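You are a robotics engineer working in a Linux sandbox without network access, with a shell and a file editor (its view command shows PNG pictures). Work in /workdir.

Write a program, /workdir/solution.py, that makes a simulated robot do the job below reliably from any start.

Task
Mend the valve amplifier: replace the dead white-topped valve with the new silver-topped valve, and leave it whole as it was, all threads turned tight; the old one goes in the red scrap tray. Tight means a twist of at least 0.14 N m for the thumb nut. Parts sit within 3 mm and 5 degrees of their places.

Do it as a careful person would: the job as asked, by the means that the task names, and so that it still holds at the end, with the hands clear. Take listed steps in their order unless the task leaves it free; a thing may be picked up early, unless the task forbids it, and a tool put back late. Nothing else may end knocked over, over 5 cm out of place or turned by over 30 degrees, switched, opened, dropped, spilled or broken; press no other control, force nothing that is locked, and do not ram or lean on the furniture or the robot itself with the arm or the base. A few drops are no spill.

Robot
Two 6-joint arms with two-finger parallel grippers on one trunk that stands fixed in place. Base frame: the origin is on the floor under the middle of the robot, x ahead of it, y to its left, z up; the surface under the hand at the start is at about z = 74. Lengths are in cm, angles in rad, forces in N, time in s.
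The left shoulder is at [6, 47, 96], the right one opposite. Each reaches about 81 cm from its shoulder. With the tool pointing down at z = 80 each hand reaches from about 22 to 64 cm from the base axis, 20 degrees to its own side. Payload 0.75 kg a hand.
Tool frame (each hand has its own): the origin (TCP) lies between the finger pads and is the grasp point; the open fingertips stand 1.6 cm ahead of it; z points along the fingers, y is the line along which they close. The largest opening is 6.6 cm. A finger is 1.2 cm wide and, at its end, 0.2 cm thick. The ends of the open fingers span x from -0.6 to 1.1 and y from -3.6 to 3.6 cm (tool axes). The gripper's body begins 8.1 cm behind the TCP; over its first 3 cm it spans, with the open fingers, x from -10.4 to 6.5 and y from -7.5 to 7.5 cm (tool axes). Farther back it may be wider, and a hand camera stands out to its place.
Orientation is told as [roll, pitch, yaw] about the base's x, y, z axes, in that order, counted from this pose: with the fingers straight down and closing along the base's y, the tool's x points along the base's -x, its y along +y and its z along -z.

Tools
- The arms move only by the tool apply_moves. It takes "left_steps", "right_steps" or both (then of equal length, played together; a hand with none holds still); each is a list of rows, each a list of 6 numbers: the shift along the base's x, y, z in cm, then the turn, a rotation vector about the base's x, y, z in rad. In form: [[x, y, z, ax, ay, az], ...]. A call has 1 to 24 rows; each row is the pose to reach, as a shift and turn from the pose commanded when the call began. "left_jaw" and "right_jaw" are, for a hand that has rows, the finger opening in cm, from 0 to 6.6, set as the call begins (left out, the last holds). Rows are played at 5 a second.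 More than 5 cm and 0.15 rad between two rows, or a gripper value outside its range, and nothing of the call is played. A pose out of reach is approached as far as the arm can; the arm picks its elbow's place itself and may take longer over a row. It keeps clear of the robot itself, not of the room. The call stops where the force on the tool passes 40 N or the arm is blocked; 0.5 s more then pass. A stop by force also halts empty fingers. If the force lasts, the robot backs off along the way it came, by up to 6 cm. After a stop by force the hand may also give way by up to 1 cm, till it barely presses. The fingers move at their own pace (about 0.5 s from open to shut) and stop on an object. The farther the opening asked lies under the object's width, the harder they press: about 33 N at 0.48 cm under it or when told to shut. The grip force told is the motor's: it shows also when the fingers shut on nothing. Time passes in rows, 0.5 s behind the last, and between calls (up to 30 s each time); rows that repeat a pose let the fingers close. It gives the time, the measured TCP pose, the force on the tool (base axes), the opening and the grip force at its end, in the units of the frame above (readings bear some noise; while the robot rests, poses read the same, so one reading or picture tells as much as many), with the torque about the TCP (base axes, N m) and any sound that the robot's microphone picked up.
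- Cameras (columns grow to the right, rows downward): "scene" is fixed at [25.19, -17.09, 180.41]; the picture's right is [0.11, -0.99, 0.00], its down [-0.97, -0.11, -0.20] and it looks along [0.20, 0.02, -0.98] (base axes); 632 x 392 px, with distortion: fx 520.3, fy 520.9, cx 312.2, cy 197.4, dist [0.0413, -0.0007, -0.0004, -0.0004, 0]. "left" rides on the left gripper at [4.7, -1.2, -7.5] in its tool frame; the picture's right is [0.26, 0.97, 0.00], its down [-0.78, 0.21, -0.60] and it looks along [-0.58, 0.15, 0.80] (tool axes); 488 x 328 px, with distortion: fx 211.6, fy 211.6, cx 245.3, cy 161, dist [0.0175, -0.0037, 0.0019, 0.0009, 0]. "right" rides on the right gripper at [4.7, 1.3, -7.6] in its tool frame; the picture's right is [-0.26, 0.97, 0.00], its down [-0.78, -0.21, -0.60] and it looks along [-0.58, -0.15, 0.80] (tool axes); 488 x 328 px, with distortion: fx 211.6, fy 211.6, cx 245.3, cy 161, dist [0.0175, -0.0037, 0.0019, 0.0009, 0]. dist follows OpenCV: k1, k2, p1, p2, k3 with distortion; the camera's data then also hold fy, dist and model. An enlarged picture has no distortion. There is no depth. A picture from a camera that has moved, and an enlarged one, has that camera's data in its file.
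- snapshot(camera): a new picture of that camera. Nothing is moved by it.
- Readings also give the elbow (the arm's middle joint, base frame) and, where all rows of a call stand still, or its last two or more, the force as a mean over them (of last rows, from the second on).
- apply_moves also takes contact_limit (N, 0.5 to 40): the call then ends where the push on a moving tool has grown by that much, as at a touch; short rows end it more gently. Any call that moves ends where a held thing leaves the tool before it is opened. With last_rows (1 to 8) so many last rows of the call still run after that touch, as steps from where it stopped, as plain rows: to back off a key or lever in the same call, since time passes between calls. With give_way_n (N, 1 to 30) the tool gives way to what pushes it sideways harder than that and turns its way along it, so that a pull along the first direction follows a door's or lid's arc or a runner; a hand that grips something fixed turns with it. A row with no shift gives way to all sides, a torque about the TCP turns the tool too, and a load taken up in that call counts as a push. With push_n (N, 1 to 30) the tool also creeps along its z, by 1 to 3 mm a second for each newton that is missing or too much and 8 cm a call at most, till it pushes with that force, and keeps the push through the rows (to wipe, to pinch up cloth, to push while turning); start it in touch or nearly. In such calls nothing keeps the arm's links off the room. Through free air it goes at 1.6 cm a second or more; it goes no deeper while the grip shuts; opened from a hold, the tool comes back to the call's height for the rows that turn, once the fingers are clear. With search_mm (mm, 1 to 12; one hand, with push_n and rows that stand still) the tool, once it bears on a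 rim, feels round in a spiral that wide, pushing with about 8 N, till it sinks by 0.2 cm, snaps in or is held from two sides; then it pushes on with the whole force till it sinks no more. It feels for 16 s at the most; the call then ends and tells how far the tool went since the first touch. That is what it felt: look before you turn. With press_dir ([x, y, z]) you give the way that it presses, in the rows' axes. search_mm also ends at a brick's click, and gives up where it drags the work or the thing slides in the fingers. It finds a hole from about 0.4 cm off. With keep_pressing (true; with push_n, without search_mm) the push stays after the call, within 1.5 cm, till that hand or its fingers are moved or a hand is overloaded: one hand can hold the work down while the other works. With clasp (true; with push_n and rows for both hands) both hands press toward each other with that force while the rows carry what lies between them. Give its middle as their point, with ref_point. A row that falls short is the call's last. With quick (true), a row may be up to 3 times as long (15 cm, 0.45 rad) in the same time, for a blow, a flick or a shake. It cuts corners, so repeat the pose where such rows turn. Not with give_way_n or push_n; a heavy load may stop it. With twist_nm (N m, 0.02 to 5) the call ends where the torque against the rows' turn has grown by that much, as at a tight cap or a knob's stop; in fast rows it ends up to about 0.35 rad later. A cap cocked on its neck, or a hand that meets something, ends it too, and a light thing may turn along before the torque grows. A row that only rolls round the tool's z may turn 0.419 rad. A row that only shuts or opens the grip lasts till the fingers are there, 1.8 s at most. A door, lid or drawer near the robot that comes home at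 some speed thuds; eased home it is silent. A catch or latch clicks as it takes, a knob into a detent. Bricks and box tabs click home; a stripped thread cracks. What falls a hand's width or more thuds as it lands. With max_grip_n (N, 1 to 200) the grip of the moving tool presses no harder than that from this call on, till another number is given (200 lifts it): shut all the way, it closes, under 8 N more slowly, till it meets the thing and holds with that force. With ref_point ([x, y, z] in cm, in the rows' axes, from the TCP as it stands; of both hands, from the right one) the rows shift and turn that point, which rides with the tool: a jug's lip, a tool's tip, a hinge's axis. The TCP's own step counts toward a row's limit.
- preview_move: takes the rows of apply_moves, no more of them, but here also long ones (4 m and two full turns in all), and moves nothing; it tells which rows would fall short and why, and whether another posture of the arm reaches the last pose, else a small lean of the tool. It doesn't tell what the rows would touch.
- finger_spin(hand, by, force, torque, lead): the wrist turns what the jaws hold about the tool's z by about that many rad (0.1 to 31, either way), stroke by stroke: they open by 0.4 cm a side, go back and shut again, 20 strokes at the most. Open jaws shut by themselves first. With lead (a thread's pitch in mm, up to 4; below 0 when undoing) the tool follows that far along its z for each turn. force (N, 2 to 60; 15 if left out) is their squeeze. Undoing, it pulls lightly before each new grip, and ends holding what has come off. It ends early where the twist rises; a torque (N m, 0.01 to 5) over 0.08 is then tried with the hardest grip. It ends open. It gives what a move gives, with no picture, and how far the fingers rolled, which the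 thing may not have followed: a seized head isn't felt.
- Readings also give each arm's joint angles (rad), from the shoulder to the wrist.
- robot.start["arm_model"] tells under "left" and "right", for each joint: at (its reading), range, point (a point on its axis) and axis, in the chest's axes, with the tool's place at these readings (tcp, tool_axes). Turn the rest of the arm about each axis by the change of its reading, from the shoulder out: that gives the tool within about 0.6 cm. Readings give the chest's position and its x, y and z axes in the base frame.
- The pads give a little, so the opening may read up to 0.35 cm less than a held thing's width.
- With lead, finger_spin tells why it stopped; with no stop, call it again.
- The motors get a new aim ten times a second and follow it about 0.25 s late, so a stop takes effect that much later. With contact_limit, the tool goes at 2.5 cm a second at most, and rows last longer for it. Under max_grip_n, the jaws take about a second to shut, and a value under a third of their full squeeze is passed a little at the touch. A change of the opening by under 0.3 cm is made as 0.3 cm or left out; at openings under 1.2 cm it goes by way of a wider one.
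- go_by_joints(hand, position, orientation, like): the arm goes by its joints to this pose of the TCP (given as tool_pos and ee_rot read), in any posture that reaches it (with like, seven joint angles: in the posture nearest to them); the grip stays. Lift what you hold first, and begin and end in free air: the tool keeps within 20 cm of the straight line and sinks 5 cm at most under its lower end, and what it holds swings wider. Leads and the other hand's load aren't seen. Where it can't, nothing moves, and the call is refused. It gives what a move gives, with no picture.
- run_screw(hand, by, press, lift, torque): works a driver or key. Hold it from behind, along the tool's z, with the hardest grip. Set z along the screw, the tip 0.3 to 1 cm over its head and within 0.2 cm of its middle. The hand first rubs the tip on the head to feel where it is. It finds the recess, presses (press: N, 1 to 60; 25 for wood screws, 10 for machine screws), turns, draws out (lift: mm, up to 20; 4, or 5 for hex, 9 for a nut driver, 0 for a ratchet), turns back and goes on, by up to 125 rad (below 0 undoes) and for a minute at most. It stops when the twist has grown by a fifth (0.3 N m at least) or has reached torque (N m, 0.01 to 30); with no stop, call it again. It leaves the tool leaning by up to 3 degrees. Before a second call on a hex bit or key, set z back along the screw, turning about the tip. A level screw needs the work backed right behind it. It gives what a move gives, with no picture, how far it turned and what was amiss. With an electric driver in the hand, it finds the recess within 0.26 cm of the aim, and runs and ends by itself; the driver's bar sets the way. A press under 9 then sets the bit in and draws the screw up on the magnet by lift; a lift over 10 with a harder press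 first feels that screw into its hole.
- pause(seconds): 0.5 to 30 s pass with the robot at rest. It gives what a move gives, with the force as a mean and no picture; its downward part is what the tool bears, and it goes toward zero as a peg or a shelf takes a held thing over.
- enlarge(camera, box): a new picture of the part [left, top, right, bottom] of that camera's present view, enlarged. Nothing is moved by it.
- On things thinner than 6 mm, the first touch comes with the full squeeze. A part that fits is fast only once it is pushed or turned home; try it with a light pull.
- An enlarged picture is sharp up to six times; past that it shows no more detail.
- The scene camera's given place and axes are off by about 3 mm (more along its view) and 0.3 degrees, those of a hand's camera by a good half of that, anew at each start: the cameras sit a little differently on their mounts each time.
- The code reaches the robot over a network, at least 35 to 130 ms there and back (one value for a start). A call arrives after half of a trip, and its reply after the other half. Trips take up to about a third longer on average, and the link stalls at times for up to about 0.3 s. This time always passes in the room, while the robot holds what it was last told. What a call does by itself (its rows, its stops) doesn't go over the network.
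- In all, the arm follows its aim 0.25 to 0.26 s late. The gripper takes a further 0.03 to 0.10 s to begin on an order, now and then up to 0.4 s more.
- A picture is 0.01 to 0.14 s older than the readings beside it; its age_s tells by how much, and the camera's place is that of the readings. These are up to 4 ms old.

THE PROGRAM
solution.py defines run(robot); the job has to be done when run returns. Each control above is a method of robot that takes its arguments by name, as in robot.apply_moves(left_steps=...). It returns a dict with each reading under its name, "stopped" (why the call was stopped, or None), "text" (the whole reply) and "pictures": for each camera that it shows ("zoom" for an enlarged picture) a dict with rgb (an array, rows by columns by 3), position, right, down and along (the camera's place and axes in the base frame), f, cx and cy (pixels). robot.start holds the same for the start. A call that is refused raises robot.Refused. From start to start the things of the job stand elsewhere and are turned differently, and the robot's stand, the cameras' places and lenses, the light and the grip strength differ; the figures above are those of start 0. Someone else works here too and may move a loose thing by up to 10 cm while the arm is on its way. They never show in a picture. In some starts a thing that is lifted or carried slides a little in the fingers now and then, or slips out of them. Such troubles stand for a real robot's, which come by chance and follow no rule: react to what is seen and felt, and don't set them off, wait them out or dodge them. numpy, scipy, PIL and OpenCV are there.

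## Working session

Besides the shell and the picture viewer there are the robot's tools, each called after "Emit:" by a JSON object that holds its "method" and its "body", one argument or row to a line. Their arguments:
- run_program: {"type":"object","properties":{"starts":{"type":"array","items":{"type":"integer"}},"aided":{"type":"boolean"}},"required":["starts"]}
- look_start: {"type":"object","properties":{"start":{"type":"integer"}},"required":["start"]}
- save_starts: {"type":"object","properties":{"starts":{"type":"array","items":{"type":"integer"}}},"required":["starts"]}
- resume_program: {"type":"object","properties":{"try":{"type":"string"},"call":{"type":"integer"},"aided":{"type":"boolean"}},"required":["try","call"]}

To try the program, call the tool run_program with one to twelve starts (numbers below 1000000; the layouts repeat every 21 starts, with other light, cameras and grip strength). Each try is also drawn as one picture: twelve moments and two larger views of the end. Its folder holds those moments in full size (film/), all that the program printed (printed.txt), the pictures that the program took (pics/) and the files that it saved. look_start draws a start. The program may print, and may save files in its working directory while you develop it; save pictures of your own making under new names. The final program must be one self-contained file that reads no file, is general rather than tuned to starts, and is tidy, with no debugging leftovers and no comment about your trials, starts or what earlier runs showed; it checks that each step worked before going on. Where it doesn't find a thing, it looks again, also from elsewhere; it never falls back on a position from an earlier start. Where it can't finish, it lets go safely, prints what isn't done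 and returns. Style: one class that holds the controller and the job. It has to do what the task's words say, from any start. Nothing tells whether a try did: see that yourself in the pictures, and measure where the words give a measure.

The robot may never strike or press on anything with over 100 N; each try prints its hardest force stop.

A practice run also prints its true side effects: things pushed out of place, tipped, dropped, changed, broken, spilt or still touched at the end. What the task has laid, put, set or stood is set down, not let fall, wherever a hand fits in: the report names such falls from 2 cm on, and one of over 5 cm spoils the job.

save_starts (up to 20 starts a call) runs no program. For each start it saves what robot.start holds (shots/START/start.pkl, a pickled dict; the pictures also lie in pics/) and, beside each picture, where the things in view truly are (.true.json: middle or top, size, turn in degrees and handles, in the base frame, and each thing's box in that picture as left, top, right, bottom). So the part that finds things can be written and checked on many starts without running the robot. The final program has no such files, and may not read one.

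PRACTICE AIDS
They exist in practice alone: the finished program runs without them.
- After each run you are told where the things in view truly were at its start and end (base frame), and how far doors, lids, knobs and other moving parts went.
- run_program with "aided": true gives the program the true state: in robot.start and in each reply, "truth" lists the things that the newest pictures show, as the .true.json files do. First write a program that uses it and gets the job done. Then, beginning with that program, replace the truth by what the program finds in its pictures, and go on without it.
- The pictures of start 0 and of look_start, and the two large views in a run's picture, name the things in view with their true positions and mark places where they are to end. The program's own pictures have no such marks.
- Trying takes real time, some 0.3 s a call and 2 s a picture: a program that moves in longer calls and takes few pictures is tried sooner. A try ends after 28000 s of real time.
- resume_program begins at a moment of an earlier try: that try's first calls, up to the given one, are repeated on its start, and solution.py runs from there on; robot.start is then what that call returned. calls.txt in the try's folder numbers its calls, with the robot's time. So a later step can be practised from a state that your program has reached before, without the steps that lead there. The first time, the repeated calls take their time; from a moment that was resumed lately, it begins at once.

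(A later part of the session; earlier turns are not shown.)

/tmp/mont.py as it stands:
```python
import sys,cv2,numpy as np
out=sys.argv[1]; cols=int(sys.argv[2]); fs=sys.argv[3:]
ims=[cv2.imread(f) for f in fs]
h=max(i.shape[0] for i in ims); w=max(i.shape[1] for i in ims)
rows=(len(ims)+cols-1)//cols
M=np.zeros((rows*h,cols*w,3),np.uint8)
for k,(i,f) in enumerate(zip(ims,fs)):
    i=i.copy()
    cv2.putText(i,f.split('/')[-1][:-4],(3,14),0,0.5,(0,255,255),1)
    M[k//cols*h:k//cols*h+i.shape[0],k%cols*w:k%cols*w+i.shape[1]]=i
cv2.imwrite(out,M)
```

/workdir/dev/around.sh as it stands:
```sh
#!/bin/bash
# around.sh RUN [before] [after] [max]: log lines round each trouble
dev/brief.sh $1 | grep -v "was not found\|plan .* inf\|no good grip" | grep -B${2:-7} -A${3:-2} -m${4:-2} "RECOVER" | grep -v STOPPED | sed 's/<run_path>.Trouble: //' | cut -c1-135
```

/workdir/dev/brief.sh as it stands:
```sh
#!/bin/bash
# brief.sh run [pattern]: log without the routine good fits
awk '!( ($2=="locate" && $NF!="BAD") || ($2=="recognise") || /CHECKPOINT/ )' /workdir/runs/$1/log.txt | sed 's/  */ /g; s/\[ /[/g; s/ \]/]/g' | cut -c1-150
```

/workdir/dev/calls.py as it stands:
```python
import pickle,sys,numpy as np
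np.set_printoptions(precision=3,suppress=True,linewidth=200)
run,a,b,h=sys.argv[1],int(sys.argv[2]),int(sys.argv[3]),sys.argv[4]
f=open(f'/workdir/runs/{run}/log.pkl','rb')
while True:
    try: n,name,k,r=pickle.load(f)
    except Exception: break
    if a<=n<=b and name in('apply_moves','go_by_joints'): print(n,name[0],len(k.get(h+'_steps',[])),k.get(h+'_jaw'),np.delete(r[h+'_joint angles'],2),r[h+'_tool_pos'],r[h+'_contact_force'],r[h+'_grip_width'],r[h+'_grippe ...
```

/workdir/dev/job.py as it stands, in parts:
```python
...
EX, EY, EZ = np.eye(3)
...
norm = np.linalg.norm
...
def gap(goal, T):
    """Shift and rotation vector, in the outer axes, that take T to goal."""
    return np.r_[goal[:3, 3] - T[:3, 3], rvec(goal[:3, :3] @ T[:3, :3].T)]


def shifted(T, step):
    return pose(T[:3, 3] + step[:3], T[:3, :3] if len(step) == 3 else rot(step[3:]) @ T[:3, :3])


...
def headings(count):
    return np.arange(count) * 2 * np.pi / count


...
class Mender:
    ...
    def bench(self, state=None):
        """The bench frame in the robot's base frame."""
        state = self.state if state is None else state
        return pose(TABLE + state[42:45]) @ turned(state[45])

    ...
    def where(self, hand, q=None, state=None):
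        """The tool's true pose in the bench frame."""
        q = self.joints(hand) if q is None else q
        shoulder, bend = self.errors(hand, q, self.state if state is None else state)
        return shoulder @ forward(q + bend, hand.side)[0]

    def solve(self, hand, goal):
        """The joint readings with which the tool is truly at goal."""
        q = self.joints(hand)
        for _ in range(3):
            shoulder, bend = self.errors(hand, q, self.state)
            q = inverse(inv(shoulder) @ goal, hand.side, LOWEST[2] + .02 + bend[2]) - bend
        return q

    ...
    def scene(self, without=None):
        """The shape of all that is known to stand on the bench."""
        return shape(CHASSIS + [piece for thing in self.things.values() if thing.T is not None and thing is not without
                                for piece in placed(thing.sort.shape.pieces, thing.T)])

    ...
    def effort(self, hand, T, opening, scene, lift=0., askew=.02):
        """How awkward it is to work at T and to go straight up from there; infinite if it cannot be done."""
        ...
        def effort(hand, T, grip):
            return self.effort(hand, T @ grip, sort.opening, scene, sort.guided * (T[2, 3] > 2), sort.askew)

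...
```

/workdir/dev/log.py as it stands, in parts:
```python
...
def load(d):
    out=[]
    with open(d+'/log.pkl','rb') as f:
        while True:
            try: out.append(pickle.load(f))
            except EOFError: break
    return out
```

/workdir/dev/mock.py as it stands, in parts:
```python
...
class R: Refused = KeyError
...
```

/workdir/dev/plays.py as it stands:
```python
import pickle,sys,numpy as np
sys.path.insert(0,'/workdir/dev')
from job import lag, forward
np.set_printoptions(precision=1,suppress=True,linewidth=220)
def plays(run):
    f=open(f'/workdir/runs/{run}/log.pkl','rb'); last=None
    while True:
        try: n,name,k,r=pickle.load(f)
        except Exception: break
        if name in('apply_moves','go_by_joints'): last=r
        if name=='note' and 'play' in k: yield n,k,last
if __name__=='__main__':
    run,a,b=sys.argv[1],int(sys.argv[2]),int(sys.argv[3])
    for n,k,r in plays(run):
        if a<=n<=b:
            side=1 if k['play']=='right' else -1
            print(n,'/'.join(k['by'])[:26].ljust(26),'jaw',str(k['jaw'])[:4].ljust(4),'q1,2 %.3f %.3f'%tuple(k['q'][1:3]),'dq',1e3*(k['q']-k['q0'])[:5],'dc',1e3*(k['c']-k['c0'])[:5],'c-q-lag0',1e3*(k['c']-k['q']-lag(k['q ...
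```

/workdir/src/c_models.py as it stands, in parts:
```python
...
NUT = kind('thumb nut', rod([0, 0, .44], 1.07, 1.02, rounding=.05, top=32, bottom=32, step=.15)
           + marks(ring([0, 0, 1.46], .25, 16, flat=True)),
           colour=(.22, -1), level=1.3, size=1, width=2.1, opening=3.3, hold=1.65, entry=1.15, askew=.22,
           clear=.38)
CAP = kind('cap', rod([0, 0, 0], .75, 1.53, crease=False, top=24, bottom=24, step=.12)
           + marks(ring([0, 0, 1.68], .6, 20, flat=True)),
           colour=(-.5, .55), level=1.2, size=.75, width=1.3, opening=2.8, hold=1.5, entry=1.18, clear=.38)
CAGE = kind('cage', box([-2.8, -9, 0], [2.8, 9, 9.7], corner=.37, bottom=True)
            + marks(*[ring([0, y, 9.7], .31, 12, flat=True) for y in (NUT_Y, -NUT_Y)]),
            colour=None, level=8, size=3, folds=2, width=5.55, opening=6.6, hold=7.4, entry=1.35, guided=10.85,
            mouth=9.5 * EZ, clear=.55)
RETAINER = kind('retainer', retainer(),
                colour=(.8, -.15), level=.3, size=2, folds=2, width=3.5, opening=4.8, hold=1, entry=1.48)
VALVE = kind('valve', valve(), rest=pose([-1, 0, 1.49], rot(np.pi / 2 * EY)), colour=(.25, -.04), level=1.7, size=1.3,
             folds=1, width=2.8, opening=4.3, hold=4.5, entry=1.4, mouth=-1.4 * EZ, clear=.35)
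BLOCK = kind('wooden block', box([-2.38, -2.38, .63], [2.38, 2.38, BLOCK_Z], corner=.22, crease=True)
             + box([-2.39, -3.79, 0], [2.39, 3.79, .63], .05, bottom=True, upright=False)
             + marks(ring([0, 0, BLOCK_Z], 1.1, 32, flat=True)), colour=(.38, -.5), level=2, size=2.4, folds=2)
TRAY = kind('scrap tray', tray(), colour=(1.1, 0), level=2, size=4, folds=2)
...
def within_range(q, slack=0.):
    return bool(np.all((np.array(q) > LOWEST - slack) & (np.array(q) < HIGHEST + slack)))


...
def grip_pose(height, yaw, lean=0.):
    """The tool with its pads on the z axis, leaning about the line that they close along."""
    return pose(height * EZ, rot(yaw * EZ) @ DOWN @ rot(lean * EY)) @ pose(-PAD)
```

```bash
cd /workdir && echo 64; python3 dev/calls.py 034_start64 484 490 right | cut -c1-150; echo 69; python3 dev/calls.py 034_start69 219 226 right| cut -c1-150; echo 72; dev/around.sh 034_start72 6 1 3; python3 dev/calls.py 034_start72 350 356 right| cut -c1-150; echo 67;  python3 dev/calls.py 034_start67 243 248 right| cut -c1-150; echo 65;  python3 dev/calls.py 034_start65 509 513 right| cut -c1-150
```

```text
64
484 a 1 None [ 0.527  0.335  2.264  0.031  0.478 -0.183] [33.78, -30.49, 76.75] [0.9, 0.2, 1.2] 3.3 0.1 0.06 
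485 a 2 None [ 0.527  0.349  2.264  0.023  0.483 -0.176] [33.49, -30.74, 76.3] [-0.4, 0.3, 4.1] 3.3 0.0 -0.06 
486 a 2 0 [ 0.529  0.349  2.264  0.023  0.485 -0.175] [33.42, -30.74, 76.33] [2.8, 1.0, -0.4] 2.07 31.7 0.08 
487 a 5 None [ 0.529  0.298  2.26   0.028  0.543 -0.185] [33.32, -30.69, 77.93] [0.6, 0.3, -7.2] 2.07 32.1 0.06 
488 a 2 None [ 0.532  0.255  2.255  0.028  0.592 -0.183] [33.31, -30.56, 79.34] [0.5, -1.2, -7.8] 2.07 32.3 0.03 
489 a 24 None [ 0.538  0.066  2.117  0.033  0.925 -0.363] [34.23, -29.54, 88.32] [-1.1, -0.5, 0.0] 0.0 25.3 0.0 thud
490 a 2 1.2 [ 0.538  0.065  2.115  0.035  0.923 -0.356] [34.25, -29.49, 88.44] [3.2, 2.9, -3.4] 1.2 0.1 0.06 
69
219 a 1 None [ 0.826  0.935  0.714 -0.016  1.473 -0.801] [45.54, -4.62, 86.61] [-11.9, -13.6, -1.2] 4.78 0.0 -0.01 
220 a 1 None [ 0.826  0.937  0.714 -0.016  1.471 -0.801] [45.58, -4.58, 86.59] [1.0, 2.5, 2.5] 4.78 0.2 -0.04 
221 a 2 0 [ 0.826  0.937  0.714 -0.017  1.471 -0.799] [45.58, -4.58, 86.59] [4.9, 4.9, 0.1] 3.5 32.5 0.01 
222 a 5 None [ 0.826  0.93   0.649 -0.017  1.539 -0.801] [45.64, -4.52, 88.97] [15.6, 15.6, -0.4] 3.5 32.7 0.01 
223 a 2 None [ 0.827  0.925  0.588 -0.017  1.587 -0.801] [45.78, -4.34, 91.03] [-1.4, -0.9, -3.3] 3.5 32.7 0.02 
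224 a 24 None [ 0.709  0.656  0.988 -0.017  1.435 -0.913] [47.36, -11.98, 93.96] [8.9, 7.3, 1.7] 0.0 25.7 -0.01 
225 a 2 1.2 [ 0.709  0.656  0.967 -0.017  1.445 -0.913] [47.56, -11.79, 94.67] [2.0, 1.3, -3.8] 1.2 0.0 0.0 
226 g 0 None [ 0.709  0.656  0.967 -0.017  1.445 -0.913] [47.57, -11.77, 94.69] [4.8, 3.6, 0.2] 1.2 0.0 0.01 
72
[522s c326] release new valve off [0.35 0.22 0.05] force [11.8 10.3 2.9]
 v75 spot new valve 0.62 n89 [-0.02 -2.39 4.34] by [-0.02 0.01 0.14] [-0.2 0.3 0.] 
[524s c330] ==== 11 put the retainer back
[524s c330] plan retainer 1.02 0.1s right [0.16 0.34 2.35 -0.02 0.49 -1.41] -> [0. 0. 11.02] [0.75 0.79 1. -0.02 1.38 -0.81]
 v76 locate r 0.67 n10 far 0.8 [-0.08 0.01 0.02] [-0. 0.1 0.4] BAD
 v77 spot retainer 0.29 n163 [-10.25 -33.67 0.03] by [1.65 -0.78 0.03] [-0.1 -0. -0.2] BAD
[531s c333] RECOVER the retainer is not where it was
 v82 tint 0.87 of 121
--
 v84 spot retainer 0.63 n176 [-9.62 -40.81 0.13] by [-0.05 -0.04 0.13] [-0.3 -0. -0.1] 
 trim [-0.06 0.04 0.54] -> [0.29 -0.06 0.41] [0.1 -0.9 -0.1] 3 calls
 settled [0.06 -0.17 0.22] [-0.2 -0.7 8.6]
[554s c351] grasp retainer 3.51 [-4.3 0.5 -0.2]
 heard: thud call 355
[565s c355] RECOVER the right arm was stopped (stopped in row 8 (right hand): the held thing left the tool; the commanded pose is 
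 v86 tint 0.85 of 121
350 a 2 None [-0.113  0.367  2.272 -0.03   0.529  1.482] [35.99, -50.7, 75.62] [-0.2, -0.7, 8.6] 4.77 0.0 -0.08 
351 a 2 0 [-0.115  0.367  2.272 -0.024  0.534  1.47 ] [35.85, -50.71, 75.58] [-4.3, 0.5, -0.2] 3.51 32.8 0.06 
352 a 5 None [-0.119  0.307  2.269 -0.019  0.604  1.461] [35.81, -50.76, 77.52] [-1.8, 0.9, -7.5] 3.51 32.7 0.02 
353 a 2 None [-0.122  0.257  2.269 -0.017  0.649  1.456] [35.75, -50.89, 79.02] [1.4, 0.1, -7.1] 3.51 33.0 0.04 
354 a 24 None [ 0.272  0.316  1.564 -0.024  1.297  0.454] [47.45, -35.96, 93.62] [-11.4, -2.9, -2.4] 3.51 33.6 -0.08 
355 a 23 None [ 0.456  0.475  1.318 -0.023  1.384 -0.003] [48.94, -26.5, 93.37] [0.9, 0.0, -0.3] 0.0 24.8 -0.01 thud
356 a 2 1.2 [ 0.456  0.473  1.318 -0.023  1.381 -0.003] [49.0, -26.46, 93.47] [3.8, 1.2, -4.1] 1.2 0.0 -0.01 
67
243 a 24 None [ 0.307  0.162  2.325  0.012  0.654 -1.229] [33.56, -38.12, 80.82] [1.9, 0.2, 3.7] 3.5 33.3 -0.01 
244 a 2 None [ 0.307  0.272  2.349  0.012  0.522 -1.229] [33.34, -38.2, 77.3] [1.7, 0.6, 3.6] 3.5 32.8 -0.03 
246 a 2 None [ 0.318  0.332  2.349 -0.009  0.463 -1.194] [33.3, -38.1, 75.6] [-7.9, -3.1, 22.4] 3.53 33.4 -0.08 
247 a 3 None [ 0.318  0.332  2.349 -0.007  0.464 -1.197] [33.28, -38.08, 75.61] [0.5, 0.5, 5.2] 3.5 32.9 0.08 
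248 g 0 None [ 0.318  0.332  2.349 -0.007  0.464 -1.197] [33.28, -38.08, 75.61] [0.0, -0.4, 4.0] 3.5 33.1 0.06 
65
509 a 2 None [ 1.052  0.485  1.515  0.136  0.984 -0.45 ] [28.73, -2.68, 87.68] [0.4, 2.0, 5.2] 6.55 0.1 0.06 
510 a 6 None [ 1.049  0.511  1.545  0.145  0.897 -0.468] [29.09, -2.31, 85.83] [-0.4, -2.4, 28.7] 6.59 1.9 0.46 
511 a 3 None [ 1.051  0.508  1.55   0.141  0.892 -0.456] [29.06, -2.35, 85.85] [3.5, 3.1, 19.9] 6.55 0.6 0.23 
512 a 8 None [ 1.049  0.506  1.552  0.148  0.88  -0.48 ] [29.12, -2.16, 85.92] [-2.8, -5.5, 1.5] 6.55 0.3 0.02 
513 g 0 None [ 1.049  0.506  1.552  0.148  0.883 -0.475] [29.09, -2.21, 85.93] [-1.4, -3.3, -1.4] 6.55 0.1 -0.11 
```

```bash
cd /workdir && for s in 70 73 74; do echo "#### $s"; dev/brief.sh 034_start$s | sed -n '/==== 10/,/==== 11/p' | grep -v STOPPED | sed 's/<run_path>.Trouble: //' | cut -c1-125; done
```

```text
#### 70
[481s c282] ==== 10 plug the new valve in
[481s c282] plan new valve 0.10 0.8s right [0.34 0.46 1.79 0.05 0.89 0.08] -> [0. -2.4 4.2] [0.7 0.73 1.22 0.05 1.19 -0.88]
 v64 spot new valve 0.60 n70 [-0.11 -22.14 2.25] by [-0.01 -0.12 -0.01] [-0.1 -0. -0.] 
 trim [0.04 0.12 0.63] -> [0.12 0.07 0.41] [-0.1 -0.3 0.4] 5 calls
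 settled [-0.15 0.06 0.07] [-2.2 -0.4 2.4]
[499s c295] grasp new valve 2.71 [-3.5 -1.9 -0.1]
 v66 inspect new valve 0.72 n126 [0.04 0.02 0.11] [0.4 -0.6 -0.] 
 v68 inspect new valve 0.64 n143 [0.02 0. -0.03] [0. 0.2 -0.] 
 trim [-0.09 -0.07 0.58] -> [0.04 0.09 0.4] [-0. 0. 0.1] 6 calls
 settled [-0.01 -0.03 -0.57] [1.7 1.7 3.6]
 v69 inspect new valve 0.71 n59 [-0.45 0.03 -0.07] [-0.1 1. -0.] 
[530s c323] height new valve seen 0.69 joints [-0.19 -0.27 0.64] force [-4.3 -5.1 5.]
 v70 inspect new valve 0.77 n54 [-0. 0. 0.] [0. 0. 0.] 
[535s c327] height new valve seen 0.67 joints [0.39 0.34 0.68] force [4.2 3.6 28.8]
[537s c328] RECOVER the new valve does not go home
[538s c329] plan new valve 0.31 0.1s right -> [0. -2.4 4.2] [0.75 0.82 1.06 -0.04 1.35 2.33]
 v72 inspect new valve 0.74 n90 [-0.01 0.01 0.08] [-0.2 1.9 -0.] 
 v74 inspect new valve 0.76 n100 [-0.05 0.07 0.05] [0.5 2.6 -0.2] 
 trim [-0.08 0.12 0.5] -> [0.06 0.07 0.35] [0.8 0.4 -0.1] 1 calls
 settled [0.05 -0.04 -0.17] [-0.5 0.9 9.6]
 v75 inspect new valve 0.52 n45 [-0.02 -0.02 0.1] [0.2 -0.5 0.] 
[556s c343] height new valve seen 0.51 joints [0.1 0.01 0.55] force [-5.6 -4.9 2.9]
 heard: snap call 346
 v76 inspect new valve 0.54 n43 [-0.13 0.02 0.12] [0.1 -1.2 -0.1] 
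[561s c347] height new valve seen 0.33 joints [0.15 0.42 0.27] force [2.3 2.6 23.3]
[563s c348] release new valve off [0.18 0.3 0.26] force [-2.9 -2.3 -7.3]
 v78 spot new valve 0.75 n89 [-0.01 -2.39 4.31] by [-0.01 0.01 0.11] [0.1 0.2 0.] 
[566s c352] ==== 11 put the retainer back
#### 73
[479s c297] ==== 10 plug the new valve in
[479s c297] plan new valve 0.11 0.5s right [0.48 0.51 1.71 -0.02 0.9 -0.29] -> [0. -2.4 4.2] [0.8 0.87 0.95 -0.02 1.3 -0.77]
 v74 spot new valve 0.60 n69 [-0.17 -21.95 2.26] by [0. 0.1 0.] [0.1 -0.2 0.] 
 trim [0.2 -0.16 0.58] -> [0.06 0.06 0.41] [0.2 0.1 -0.3] 4 calls
 settled [-0.04 0.01 0.16] [-2.4 -1.1 1.1]
[495s c309] grasp new valve 2.69 [-3.7 -1.7 0.6]
 v76 inspect new valve 0.70 n128 [0.04 0.02 0.03] [0.6 0. 0.] 
 v78 inspect new valve 0.64 n140 [0.01 0.01 0.07] [0.6 0.5 0.] 
 trim [-0.02 0.05 0.53] -> [-0. -0.01 0.43] [-0.1 0.2 -0.] 7 calls
 settled [-0.06 -0.26 -0.13] [-7.4 -7.7 8.3]
 v79 inspect new valve 0.66 n67 [0.04 0. 0.01] [0.3 -0.8 0.] 
[522s c336] height new valve seen 1.07 joints [-0.09 -0.12 0.99] force [5.2 6.6 11.2]
 v80 inspect new valve 0.73 n71 [0.12 -0. -0.22] [-0.1 2.2 0.] 
[526s c340] height new valve seen 1.16 joints [0.29 0.26 0.89] force [-3.1 -3.1 26.4]
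[528s c341] RECOVER the new valve does not go home
[530s c342] plan new valve 0.09 0.0s right -> [0. -2.4 4.2] [0.79 0.85 0.99 -0. 1.26 -0.79]
 v82 inspect new valve 0.68 n132 [0.04 0.01 -0.01] [0.2 2.5 -0.] 
 v84 inspect new valve 0.63 n143 [0.01 0.01 -0.02] [0.2 2.9 -0.] 
 trim [0.04 0.05 0.75] -> [0.13 0.14 0.81] [-0.2 -0.2 -0.1] 1 calls
 settled [-0.1 -0.18 -1.13] [2.8 4.2 3.3]
 v85 inspect new valve 0.73 n56 [0. -0. 0.] [0. 0. 0.] 
[548s c362] height new valve seen 0.39 joints [-0.39 -0.52 0.2] force [4.7 1.8 10.5]
 v86 inspect new valve 0.66 n63 [0.21 0.03 -0.13] [-0.7 3.1 -0.] 
[553s c366] height new valve seen 0.53 joints [0.42 0.26 0.35] force [3.9 1.8 24.2]
[555s c367] RECOVER the new valve does not go home
[556s c368] plan new valve 0.24 0.0s right -> [0. -2.4 4.2] [0.83 1. 0.72 -0.09 1.5 2.41]
 v88 inspect new valve 0.71 n114 [0.17 0.03 -0.05] [-0.7 3.9 -0.] 
 v90 inspect new valve 0.70 n126 [0.15 0.01 -0.03] [-0.8 4.2 0.] 
 trim [-0.2 -0.07 0.2] -> [0.12 0.11 0.48] [0.3 -0.1 -0.2] 8 calls
 settled [0.15 0.1 -0.12] [-9. -10. 9.4]
 v91 inspect new valve 0.61 n57 [0.07 0.01 0.03] [0.3 1.7 -0.] 
[580s c390] height new valve seen 0.55 joints [0.13 0.06 0.57] force [-9.5 -10.4 6.9]
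 heard: snap call 393
 v92 inspect new valve 0.64 n53 [-0.09 0. 0.06] [0.2 0.4 -0.] 
[585s c394] height new valve seen 0.19 joints [0.24 0.34 0.18] force [-6.5 -5.7 20.9]
[587s c395] release new valve off [0.23 0.13 0.19] force [11.8 13.2 -0.6]
 v94 spot new valve 0.69 n90 [-0.01 -2.4 4.27] by [-0.01 -0. 0.07] [0.1 0.2 0.] 
[590s c399] ==== 11 put the retainer back
#### 74
[469s c277] ==== 10 plug the new valve in
[469s c277] plan new valve 0.09 0.3s right [0.26 0.43 1.85 -0.03 0.86 0.] -> [0. -2.4 4.2] [0.65 0.64 1.39 -0.03 1.11 -0.9]
 v77 spot new valve 0.63 n70 [-0.09 -22.11 2.25] by [0.03 0.01 -0.01] [-0.2 -0.1 0.] 
 trim [0.04 0.06 0.58] -> [-0.01 0.05 0.44] [0.4 0.2 -0.5] 6 calls
 settled [-0.15 0.04 0.08] [-3.8 -0.8 1.5]
[487s c291] grasp new valve 2.65 [-4.6 -0.8 -0.9]
 v79 inspect new valve 0.65 n125 [0.08 0. -0.05] [0.4 0.2 0.] 
 v81 inspect new valve 0.65 n141 [0.09 0. -0.05] [0.5 0.1 0.] 
 trim [-0.02 0.08 0.6] -> [0.18 0.13 0.66] [0.1 -0.2 -0.1] 4 calls
 settled [-0.04 -0.03 -0.69] [3.5 1.3 3.6]
 v82 inspect new valve 0.80 n46 [-0.54 0.01 -0.2] [0.1 1.2 -0.] 
[515s c317] height new valve seen 0.73 joints [-0.3 -0.42 0.62] force [-0.9 -1.5 8.8]
 v83 inspect new valve 0.80 n45 [-0. -0. 0.] [0. 0. 0.] 
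[520s c321] height new valve seen 0.70 joints [0.48 0.28 0.78] force [0.4 1.4 31.1]
[522s c322] RECOVER the new valve does not go home
[523s c323] plan new valve 0.30 0.1s right -> [0. -2.4 4.2] [0.7 0.71 1.27 -0.12 1.24 2.32]
 v85 inspect new valve 0.79 n87 [0.04 0. 0.12] [0.6 1.9 -0.1] 
 v87 inspect new valve 0.75 n98 [0.02 0.01 0.14] [0.7 2.1 -0.1] 
 trim [-0.08 0.06 0.51] -> [-0.09 -0.16 0.34] [-0.6 0.2 0.3] 7 calls
 settled [0.08 -0.29 -0.21] [-6.6 -5.9 6.3]
[548s c344] RECOVER the right arm was stopped (stopped in row 1 (right hand): the held thing left the tool; the commanded pos
 v89 spot new valve 0.74 n49 [-0.03 -2.39 4.57] by [-0.03 0.01 -0.19] [-1.6 -0.5 -0.] 
[550s c349] SEATED new valve [0. -2.4 4.57]
[550s c349] plan new valve 0.18 0.3s right [0.65 0.62 1.41 -0.02 1.11 -0.91] -> [0. -2.4 4.2] [0.65 0.63 1.41 -0.02 1.11 -0.9
 v91 spot new valve 0.69 n83 [-0.02 -2.41 4.55] by [-0.02 -0.01 -0.02] [0.2 0.1 -0.] 
 trim [0.07 -0.03 0.67] -> [0.01 0.05 0.34] [-0.1 -0.2 -0.1] 2 calls
 settled [0.13 0.13 0.34] [1.4 0.2 3.4]
[566s c359] grasp new valve 2.71 [1.1 0. -2.]
 v93 inspect new valve 0.68 n136 [0.12 0.03 0.03] [-1. -0.5 0.] 
 v95 inspect new valve 0.66 n141 [0.11 0.02 0.08] [-1.1 -0.4 0.] 
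 trim [0.03 0.09 0.55] -> [0.13 0.14 0.58] [0.5 -0.2 0.] 4 calls
 settled [-0.09 -0.03 -0.78] [3.6 2. 4.2]
 v96 inspect new valve 0.72 n67 [0.2 -0.01 -0.01] [-0.1 -1.1 -0.] 
[590s c384] height new valve seen 0.65 joints [-0.14 -0.04 0.51] force [-2.4 -3.1 4.2]
 heard: snap call 387
 v97 inspect new valve 0.73 n66 [0.19 -0.01 -0.01] [-0.1 -0.3 -0.] 
[595s c388] height new valve seen 0.24 joints [0.01 -0.04 0.19] force [-3.7 -2.2 24.3]
[597s c389] release new valve off [-0.07 -0.12 0.18] force [5. 4.3 4.7]
 v99 spot new valve 0.67 n82 [-0.01 -2.41 4.25] by [-0.01 -0.01 0.05] [0. 0.4 0.] 
[599s c393] ==== 11 put the retainer back
```

```bash
cd /workdir && python3 dev/plays.py 034_start74 306 322 | cut -c1-175; echo; python3 dev/plays.py 034_start73 328 341| cut -c1-175;  echo; python3 dev/plays.py 034_start73 358 367| cut -c1-175
```

```text
306 inch/trim/trim             jaw None q1,2 0.623 1.347 dq [  0.   0.   7.   0. -12.] dc [ 0.   0.   0.   0.  -4.7] c-q-lag0 [ 1.8  9.7 11.2  3.5 -4. ] z 85.24
307 inch/lower/settle          jaw None q1,2 0.649 1.349 dq [  1.  26.   2.  -2. -10.] dc [ 0.  33.3  0.   0.   0. ] c-q-lag0 [ 0.8 17.   9.   5.5  6. ] z 83.86
308 roll/roll/twist_in         jaw None q1,2 0.651 1.349 dq [0. 2. 0. 0. 0.] dc [0. 0. 0. 0. 0.] c-q-lag0 [ 0.8 15.   9.   5.5  5.9] z 83.82
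309 roll/roll/twist_in         jaw None q1,2 0.651 1.347 dq [ 0.  0. -2. -2.  3.] dc [0. 0. 0. 0. 0.] c-q-lag0 [ 0.8 15.  11.   7.5  2.9] z 83.82
310 roll/roll/twist_in         jaw None q1,2 0.653 1.347 dq [ 0.  2.  0. -1.  2.] dc [0. 0. 0. 0. 0.] c-q-lag0 [ 0.8 12.9 11.   8.5  0.9] z 83.81
311 roll/roll/twist_in         jaw None q1,2 0.653 1.347 dq [0. 0. 0. 0. 2.] dc [0. 0. 0. 0. 0.] c-q-lag0 [ 0.8 12.9 11.   8.5 -1.1] z 83.81
312 roll/roll/twist_in         jaw None q1,2 0.653 1.347 dq [0. 0. 0. 1. 5.] dc [0. 0. 0. 0. 0.] c-q-lag0 [ 0.8 12.9 10.9  7.5 -6.1] z 83.82
313 roll/roll/twist_in         jaw None q1,2 0.651 1.349 dq [ 0. -2.  2.  0.  0.] dc [0. 0. 0. 0. 0.] c-q-lag0 [ 0.8 14.9  8.9  7.5 -6.1] z 83.81
314 roll/roll/twist_in         jaw None q1,2 0.651 1.351 dq [0. 0. 2. 0. 0.] dc [0. 0. 0. 0. 0.] c-q-lag0 [ 0.8 14.9  6.9  7.5 -6.1] z 83.75
315 roll/roll/twist_in         jaw None q1,2 0.651 1.351 dq [0. 0. 0. 4. 2.] dc [0. 0. 0. 0. 0.] c-q-lag0 [ 0.8 14.9  6.9  3.5 -8.1] z 83.74
316 roll/roll/twist_in         jaw None q1,2 0.651 1.351 dq [0. 0. 0. 0. 1.] dc [0. 0. 0. 0. 0.] c-q-lag0 [ 0.8 14.9  6.9  3.5 -9.1] z 83.75
318 press/push_home/refit      jaw None q1,2 0.611 1.426 dq [   2.  -40.   75.   -4. -101.] dc [  -3.4  -22.6   91.9   11.7 -102.6] c-q-lag0 [ -4.5  32.   23.9  19.2 -10.5] z 
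319 press/push_home/refit      jaw None q1,2 0.607 1.431 dq [-2. -4.  5.  2. -7.] dc [ 0.  11.7  6.4  0.1 -0. ] c-q-lag0 [-2.5 47.7 25.3 17.3 -3.5] z 83.75
320 press/push_home/refit      jaw None q1,2 0.607 1.431 dq [0. 0. 0. 0. 0.] dc [ 0.   8.8  4.8  0.  -0. ] c-q-lag0 [-2.5 56.5 30.1 17.3 -3.5] z 83.75
322 press/push_home/refit      jaw None q1,2 0.550 1.536 dq [   4.  -57.  105.    0. -145.] dc [  -4.4 -122.5   95.8   13.7 -147.5] c-q-lag0 [-11.   -9.3  21.1  31.   -5.9] z 

328 roll/roll/twist_in         jaw None q1,2 0.869 0.906 dq [ 0.  0. -2.  0.  0.] dc [0. 0. 0. 0. 0.] c-q-lag0 [-0.8 25.2  8.   2.  -0.6] z 84.73
329 roll/roll/twist_in         jaw None q1,2 0.871 0.904 dq [ 0.  2. -2.  0.  2.] dc [0. 0. 0. 0. 0.] c-q-lag0 [-0.8 23.2 10.   2.  -2.6] z 84.73
330 roll/roll/twist_in         jaw None q1,2 0.871 0.904 dq [0. 0. 0. 0. 0.] dc [0. 0. 0. 0. 0.] c-q-lag0 [-0.8 23.2 10.   2.  -2.6] z 84.73
331 roll/roll/twist_in         jaw None q1,2 0.871 0.904 dq [0. 0. 0. 0. 0.] dc [0. 0. 0. 0. 0.] c-q-lag0 [-0.8 23.2 10.   2.  -2.6] z 84.73
332 roll/roll/twist_in         jaw None q1,2 0.876 0.902 dq [ 3.  5. -2.  2.  0.] dc [0. 0. 0. 0. 0.] c-q-lag0 [-3.8 18.2 12.   0.  -2.6] z 84.50
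333 roll/roll/twist_in         jaw None q1,2 0.876 0.902 dq [0. 0. 0. 0. 0.] dc [0. 0. 0. 0. 0.] c-q-lag0 [-3.8 18.2 12.   0.  -2.6] z 84.45
334 roll/roll/twist_in         jaw None q1,2 0.878 0.902 dq [0. 2. 0. 1. 0.] dc [0. 0. 0. 0. 0.] c-q-lag0 [-3.8 16.2 12.  -1.  -2.6] z 84.39
335 inch/lower/twist_in        jaw None q1,2 0.878 0.902 dq [ 0.  0.  0.  0. -4.] dc [0.  8.9 0.  0.  0. ] c-q-lag0 [-3.8 25.2 12.  -1.   1.4] z 84.35
337 press/push_home/refit      jaw None q1,2 0.876 0.908 dq [  0.  -2.   6.   0. -15.] dc [  2.   16.3   9.3  -3.5 -21.1] c-q-lag0 [-1.8 43.5 15.3 -4.5 -4.6] z 84.27
338 press/push_home/refit      jaw None q1,2 0.878 0.906 dq [ 0.  2. -2.  0. -4.] dc [-0.  13.5  7.   0.  -0. ] c-q-lag0 [-1.8 55.  24.3 -4.5 -0.6] z 84.21
339 press/push_home/refit      jaw None q1,2 0.876 0.911 dq [ 0. -2.  5. -1. -7.] dc [-0.  10.1  5.2  0.  -0. ] c-q-lag0 [-1.8 67.1 24.6 -3.5  6.4] z 84.18
341 press/push_home/refit      jaw None q1,2 0.840 0.979 dq [  2. -36.  68.  -2. -61.] dc [   1.4 -109.    54.5   -3.3  -73.8] c-q-lag0 [-2.4 -6.1 11.2 -4.7 -6.3] z 84.24

358 roll/roll/twist_in         jaw None q1,2 0.860 0.965 dq [0. 0. 2. 0. 2.] dc [0. 0. 0. 0. 0.] c-q-lag0 [-0.3 17.1  7.4  3.9 -4.3] z 83.50
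359 roll/roll/twist_in         jaw None q1,2 0.860 0.965 dq [0. 0. 0. 0. 5.] dc [0. 0. 0. 0. 0.] c-q-lag0 [-0.3 17.1  7.4  3.9 -9.3] z 83.49
360 roll/roll/twist_in         jaw None q1,2 0.860 0.967 dq [ 0.  0.  2.  0. -2.] dc [0. 0. 0. 0. 0.] c-q-lag0 [-0.3 17.1  5.4  3.9 -7.3] z 83.48
361 roll/roll/twist_in         jaw None q1,2 0.859 0.969 dq [ 0. -1.  2.  0. -1.] dc [0. 0. 0. 0. 0.] c-q-lag0 [-0.3 18.1  3.4  3.9 -6.3] z 83.49
363 press/push_home/refit      jaw None q1,2 0.798 1.086 dq [  13.  -61.  117.  -33. -133.] dc [  10.9  -56.4  148.   -27.6 -141.6] c-q-lag0 [ -2.4  22.5  34.5   9.3 -14.8] z 
364 press/push_home/refit      jaw None q1,2 0.789 1.105 dq [  1.  -9.  19.  -3. -21.] dc [-0.  13.3  7.2  0.2 -0.1] c-q-lag0 [-3.4 44.7 22.7 12.6  6.2] z 83.56
365 press/push_home/refit      jaw None q1,2 0.789 1.105 dq [0. 0. 0. 2. 0.] dc [-0.  10.   5.4  0.  -0. ] c-q-lag0 [-3.4 54.7 28.1 10.6  6.2] z 83.55
367 press/push_home/refit      jaw None q1,2 0.766 1.147 dq [  2. -23.  42.  -9. -49.] dc [  3.7 -88.7  35.7 -12.5 -75.6] c-q-lag0 [ -1.7 -11.1  21.8   7.1 -20.4] z 83.62
```

```bash
cd /workdir/runs && python3 /tmp/mont.py /tmp/m.png 3 034_start74/i081.jpg 034_start74/i082.jpg 034_start74/i083.jpg 034_start70/i069.jpg 034_start73/i079.jpg 034_start73/i085.jpg; grep -h "v8[0-3] " 034_start74/log.txt | cut -c1-130
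```

```text
  v80 locate r 0.75 n387 far 0.5 [-0.03  0.02 -0.01] [ 0.1  0.  -0.1] 
  v81 inspect new valve 0.65 n141 [ 0.09  0.   -0.05] [0.5 0.1 0. ] 
  v82 locate r 0.74 n228 far 0.5 [-0.11  0.08  0.  ] [-0.1  0.1 -0.3] 
  v82 inspect new valve 0.80 n46 [-0.54  0.01 -0.2 ] [ 0.1  1.2 -0. ] 
  v83 locate r 0.73 n240 far 0.6 [-0.14  0.13  0.01] [-0.1  0.1 -0.2] 
  v83 inspect new valve 0.80 n45 [-0. -0.  0.] [0. 0. 0.] 
```

View /tmp/m.png

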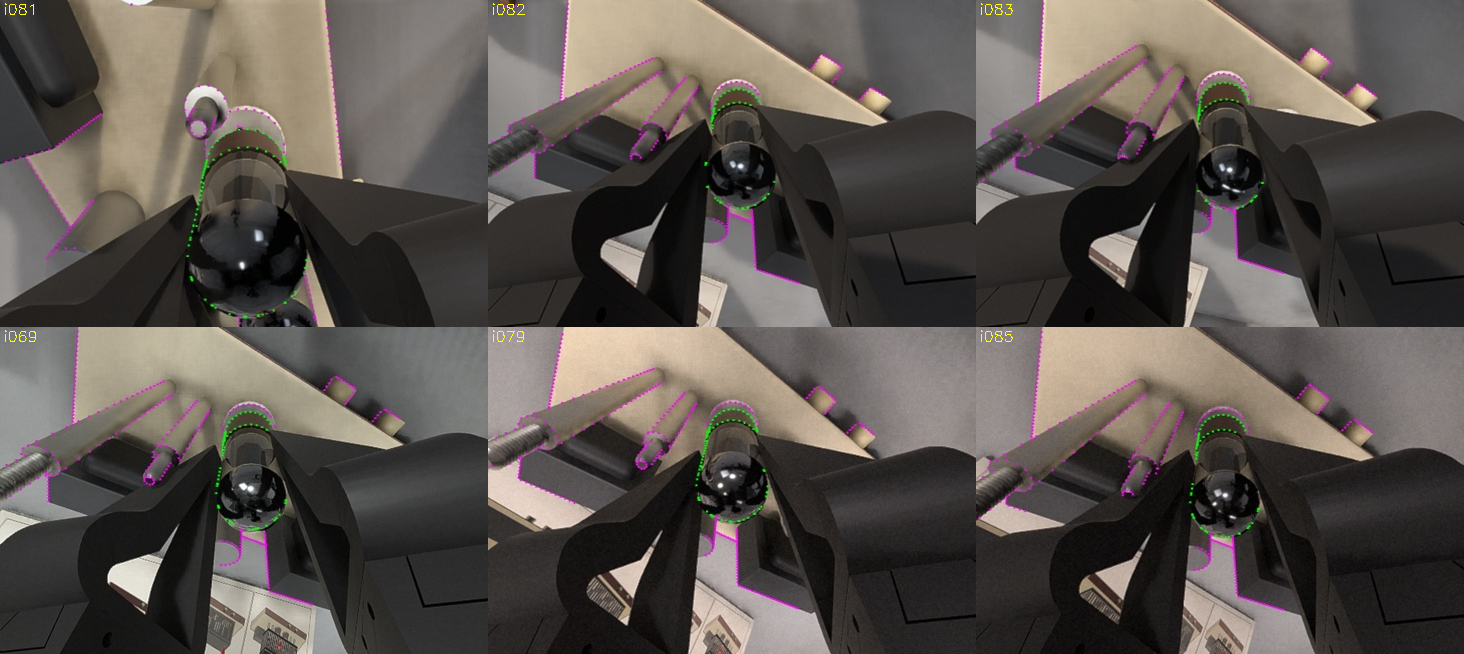

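```bash
cd /workdir && cat >> dev/mock.py <<'EOF'
def state(run, k):
    import devjob
    class U(pickle.Unpickler):
        def find_class(s, m, n): return super().find_class('devjob' if 'run_path' in m else m, n)
    m = Mender.__new__(Mender); m.__dict__.update(U(open(f'/workdir/runs/{run}/state_{k}.pkl', 'rb')).load()); m.robot = R()
    sorts = {k.name: k for k in (NUT, CAP, CAGE, RETAINER, VALVE, BLOCK, TRAY)}
    for t in m.things.values(): t.sort = sorts[t.sort.name]
    return m
EOF
python3 - <<'EOF'
import sys; sys.path.insert(0,'/workdir/dev')
from mock import *
m=state('034_start70',16); n=m.things['left nut']; print(n.T[:3,3], m.bench()[:3,3])
sc=m.scene(without=n)
for h in m.hands:
  for name,T in (('park',n.T),('seat',n.seat)):
    for yaw in headings(8)[:3]:
        G=T@grip_pose(NUT.hold,yaw); path=[m.solve(h,shifted(G,z*EZ)) for z in (0,1.15,5.15)]
        print(h.name,name,round(yaw,2),m.effort(h,G,3.3,sc,1.15*(T[2,3]>2),.22),path[0],path[2],[round(norm(gap(m.where(h,q),G)[3:]),3) for q in path], within_range(path))
EOF
dev/brief.sh 034_start73 | sed -n '/==== 16/,$p' | head -22 | cut -c1-125;  dev/brief.sh 034_start78 | sed -n '/==== 9/,/==== 10/p' | cut -c1-125
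```

```text
[-12.01  16.06   0.  ] [ 45.17 -10.65  74.03]
right park 0.0 inf [ 1.08  1.16  0.62  0.05  1.35 -2.06] [ 1.08  1.07  0.62  0.05  1.43 -2.06] [np.float64(0.003), np.float64(0.003), np.float64(0.014)] False
right park 0.79 inf [ 1.08  1.16  0.62  0.05  1.35 -2.85] [ 1.08  1.07  0.62  0.05  1.43 -2.85] [np.float64(0.003), np.float64(0.003), np.float64(0.014)] False
right park 1.57 inf [1.08 1.16 0.62 0.05 1.35 2.65] [1.08 1.07 0.62 0.05 1.43 2.65] [np.float64(0.003), np.float64(0.003), np.float64(0.014)] False
right seat 0.0 2.170021206368131 [0.83 0.93 0.62 0.05 1.51 0.84] [0.83 0.84 0.62 0.05 1.53 0.84] [np.float64(0.072), np.float64(0.086), np.float64(0.141)] True
right seat 0.79 2.0176775090550745 [0.83 0.93 0.62 0.05 1.51 0.05] [0.83 0.84 0.62 0.05 1.53 0.05] [np.float64(0.072), np.float64(0.086), np.float64(0.141)] True
right seat 1.57 2.1523888683370513 [ 0.83  0.93  0.62  0.05  1.51 -0.74] [ 0.83  0.84  0.62  0.05  1.53 -0.74] [np.float64(0.072), np.float64(0.086), np.float64(0.141)] True
left park 0.0 0.21610219602379477 [ 0.99  0.75  1.44 -0.01  0.94 -2.16] [ 0.99  0.65  1.43 -0.01  1.05 -2.16] [np.float64(0.0), np.float64(0.0), np.float64(0.0)] True
left park 0.79 0.13756237968404997 [ 0.99  0.75  1.44 -0.01  0.94 -1.38] [ 0.99  0.65  1.43 -0.01  1.05 -1.38] [np.float64(0.0), np.float64(0.0), np.float64(0.0)] True
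left park 1.57 0.059022563344305154 [ 0.99  0.75  1.44 -0.01  0.94 -0.59] [ 0.99  0.65  1.43 -0.01  1.05 -0.59] [np.float64(0.0), np.float64(0.0), np.float64(0.0)] True
left seat 0.0 inf [ 0.91  0.94  0.62 -0.01  1.3   0.9 ] [ 0.91  0.86  0.62 -0.01  1.32  0.9 ] [np.float64(0.269), np.float64(0.281), np.float64(0.334)] True
left seat 0.79 inf [ 0.91  0.94  0.62 -0.01  1.3   1.68] [ 0.91  0.86  0.62 -0.01  1.32  1.68] [np.float64(0.269), np.float64(0.281), np.float64(0.334)] True
left seat 1.57 inf [ 0.91  0.94  0.62 -0.01  1.3   2.47] [ 0.91  0.86  0.62 -0.01  1.32  2.47] [np.float64(0.269), np.float64(0.281), np.float64(0.334)] True
[874s c616] ==== 16 tighten the left nut
[874s c616] plan left nut 5.08 0.2s left [0.9 0.63 1.68 0.05 0.82 -0.71] -> [0. 7.8 13.5] [0.82 0.93 0.62 0.05 1.51 -0.01]
 v143 spot left nut 0.64 n71 [-11.89 15.98 -0.02] by [0.26 -0.01 -0.02] [-0.1 0.1 -0.] 
 trim [0.06 -0.14 0.6] -> [0.12 -0.12 0.46] [-0. -0.2 0.2] 2 calls
 settled [-0.11 0.05 0.24] [0.9 -1.3 3.1]
[887s c626] grasp left nut 2.1 [-1.6 1.4 -1.6]
 v145 inspect left nut 0.56 n99 [-0. 0.01 0.07] [0.1 0.4 -0.] 
 v147 inspect left nut 0.57 n98 [-0. 0.01 0.07] [0. 0.4 -0.] 
 trim [0.35 -0.03 0.4] -> [0.02 0.03 0.35] [-3.6 -2.1 0.6] 1 calls
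 settled [0.09 0.05 -0.78] [8.8 -9.8 5.9]
 v148 inspect left nut 0.61 n42 [0.06 -0.01 0.07] [0. -0.9 0.] 
[906s c640] height left nut seen 0.34 joints [0.09 0.05 0.37] force [8.8 -9.8 5.9]
[911s c641] stroke -2.87 2.1 0.0 [0. 1. 0.5]
 heard: thud call 644
 trim [0.45 -0.22 0.66] -> [0.13 0.01 -0.23] [-2.9 -2.5 -0.1] 5 calls
[925s c648] stroke -2.87 0.45 0.02 [10.1 -12.3 3.8]
[925s c648] RECOVER <run_path>.Trouble: the left nut is not where it was
 v150 spot left nut 0.00 n0 [0. 7.8 13.96] by [0. 0. 0.] [0. 0. 0.] BAD
 v152 spot left nut 0.25 n48 [-0.03 7.81 13.23] by [-0.03 0.01 -0.73] [3.6 0.2 -0.1] BAD
 v154 spot left nut 0.14 n71 [0.02 7.69 13.49] by [0.02 -0.11 -0.47] [2. 0.7 0.] BAD
 v156 spot left nut 0.34 n48 [0.21 7.91 14.05] by [0.21 0.11 0.09] [2.7 -1. -0.] 
 v158 spot left nut 0.16 n23 [0.25 7.55 14.34] by [0.25 -0.25 0.38] [-0.6 -0.2 0.] BAD
[400s c240] ==== 9 put the dead valve in the tray
[400s c240] plan right valve 0.14 0.5s right [0.59 0.79 1.12 -0.02 1.25 -1.03] -> [-16.09 17.53 19.35] [0.72 0.55 2.01 2.22 1
 v59 spot right valve 0.55 n82 [-0.02 -2.4 4.31] by [-0.02 0. 0.11] [-0.3 0.1 -0.] 
 trim [0.1 -0.06 0.56] -> [0.13 0.05 0.56] [0.1 -0.2 0.1] 1 calls
 settled [0.04 -0.01 0.09] [0.7 0.8 3.]
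[409s c248] grasp right valve 2.72 [-4.6 -1.9 0.]
 heard: pop call 249
 v60 inspect right valve 0.79 n68 [0.05 -0. -0.22] [0. -0.2 0.] 
 v62 spot right valve 0.65 n89 [-16.09 17.32 18.91] by [0.06 0.09 -0.02] [-1.2 0. -0.6] 
 trim [0.05 -0.2 0.56] -> [-0.01 -0.06 0.53] [0.2 0.2 -0.3] 5 calls
 settled [0. -0. 0.22] [1.5 -1.5 3.8]
[435s c265] grasp right valve 2.84 [-4.7 7.2 -0.1]
 v63 inspect right valve 0.67 n87 [-0.26 0.01 -0.05] [-0.1 -0.5 -0.3] 
 v63 spot tray 0.53 n60 [0.25 19.52 -0.07] by [-0.48 -0.21 -0.07] [-0. 0.1 1.6] 
[444s c270] plan right valve 0.37 0.0s left -> [0.19 22.37 1.89] [0.68 1.07 0.8 0.19 1.16 -0.96]
 v64 inspect right valve 0.57 n86 [-0.22 0.01 -0.13] [-0.1 0.1 -0.3] 
[449s c274] release right valve off [0.32 0.11 0.17] force [1.9 -0.1 4.6]
 v66 spot right valve 0.36 n107 [0.4 22.72 1.88] by [0.21 0.35 -0.01] [-0. -0. -0.] 
[451s c278] ==== 10 plug the new valve in
```

```bash
cd /workdir && python3 dev/plays.py 034_start73 629 648 | cut -c1-185; cd runs; grep -n "tray" 034_start78/log.txt | cut -c1-140; python3 /tmp/mont.py /tmp/m.png 3 $(ls 034_start78/s0*.jpg | tail -2) 034_start78/p063.jpg 034_start78/p066.jpg 034_start73/i148.jpg 034_start73/i147.jpg
```

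```text
630 follow/travel/engage       jaw None q1,2 0.892 0.572 dq [  -75.   313. -1074.    11.   625.] dc [  -75.5   316.4 -1026.1     8.    593.8] c-q-lag0 [ -0.5  -6.9  41.8  -0.9 -23.6] z 
633 follow/glide/engage        jaw None q1,2 0.908 0.572 dq [-3. 16.  0.  3.  0.] dc [-0.8 12.1 12.3  4.7 -5.7] c-q-lag0 [  1.7 -10.8  54.1   0.8 -29.3] z 92.68
634 follow/glide/engage        jaw None q1,2 0.895 0.579 dq [  0. -13.   7.   2.  -2.] dc [  5.  -37.1   0.   -5.2   0.1] c-q-lag0 [  6.7 -34.9  47.1  -6.4 -27.2] z 93.14
635 follow/glide/engage        jaw None q1,2 0.916 0.583 dq [  0.  21.   4.  -2. -12.] dc [  0.   50.8   0.   -0.1 -11. ] c-q-lag0 [  6.7  -5.   43.1  -4.4 -26.2] z 91.80
638 inch/trim/trim             jaw None q1,2 0.930 0.557 dq [  0.  14. -26.   9.  31.] dc [ 0.   0.   0.  15.5 17.9] c-q-lag0 [  6.7 -19.   69.    2.  -39.4] z 91.79
639 inch/lower/settle          jaw None q1,2 0.935 0.585 dq [ -2.   5.  28.   2. -28.] dc [ 0.  22.7  0.   0.   0. ] c-q-lag0 [  8.7  -1.3  41.    0.  -11.4] z 90.67
641 stroke/stroke/spin         jaw 0    q1,2 0.944 0.543 dq [ -2.   9. -42.   5.  21.] dc [ -8.7   1.3 -41.   -0.   11.4] c-q-lag0 [  2.   -8.9  42.   -5.  -21. ] z 91.44
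642 stroke/stroke/regrip       jaw 3.3  q1,2 0.956 0.534 dq [ 0. 12. -9. -3.  0.] dc [0. 0. 0. 0. 0.] c-q-lag0 [  2.  -20.9  51.   -2.  -21. ] z 91.01
643 follow/glide/trim          jaw None q1,2 0.929 0.572 dq [  5. -27.  38. -14. -12.] dc [ 10.3 -44.5  41.1 -19.4 -16.9] c-q-lag0 [  7.3 -38.5  54.1  -7.4 -25.9] z 91.46
644 follow/glide/trim          jaw None q1,2 0.930 0.613 dq [  0.   1.  41.  -4. -33.] dc [ -0.   57.6   0.    0.  -14.2] c-q-lag0 [ 7.3 18.1 13.1 -3.3 -7.2] z 90.08
645 inch/trim/trim             jaw None q1,2 0.939 0.613 dq [ 2.  9.  0. 12. 10.] dc [ 0.   0.   0.  17.7 12.7] c-q-lag0 [ 5.3  9.  13.   2.3 -4.5] z 89.54
646 follow/glide/trim          jaw None q1,2 0.911 0.607 dq [  0. -28.  -6. -10.   4.] dc [  0.  -65.4  -0.  -17.7  -4.6] c-q-lag0 [  5.3 -28.3  19.1  -5.4 -13.1] z 91.33
647 follow/glide/trim          jaw None q1,2 0.942 0.590 dq [  0.  31. -17.   0.   3.] dc [-0.  57.6  0.   0.  -5.6] c-q-lag0 [  5.3  -1.6  36.1  -5.4 -21.8] z 90.02
648 stroke/stroke/spin         jaw 0    q1,2 0.962 0.555 dq [ -2.  20. -35.   3.  33.] dc [ -5.3   1.6 -36.1   5.4  21.8] c-q-lag0 [  2.  -20.   34.9  -3.  -33. ] z 90.06
20:  v14 recognise scrap tray 0.75 [ 0.67 19.73 -0.96] [0.02 0.   1.  ] n80 0.9s
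168:[400s c240] ==== 9 put the dead valve in the tray
185:  v63 spot tray 0.53 n60 [ 0.25 19.52 -0.07] by [-0.48 -0.21 -0.07] [-0.   0.1  1.6] 
```

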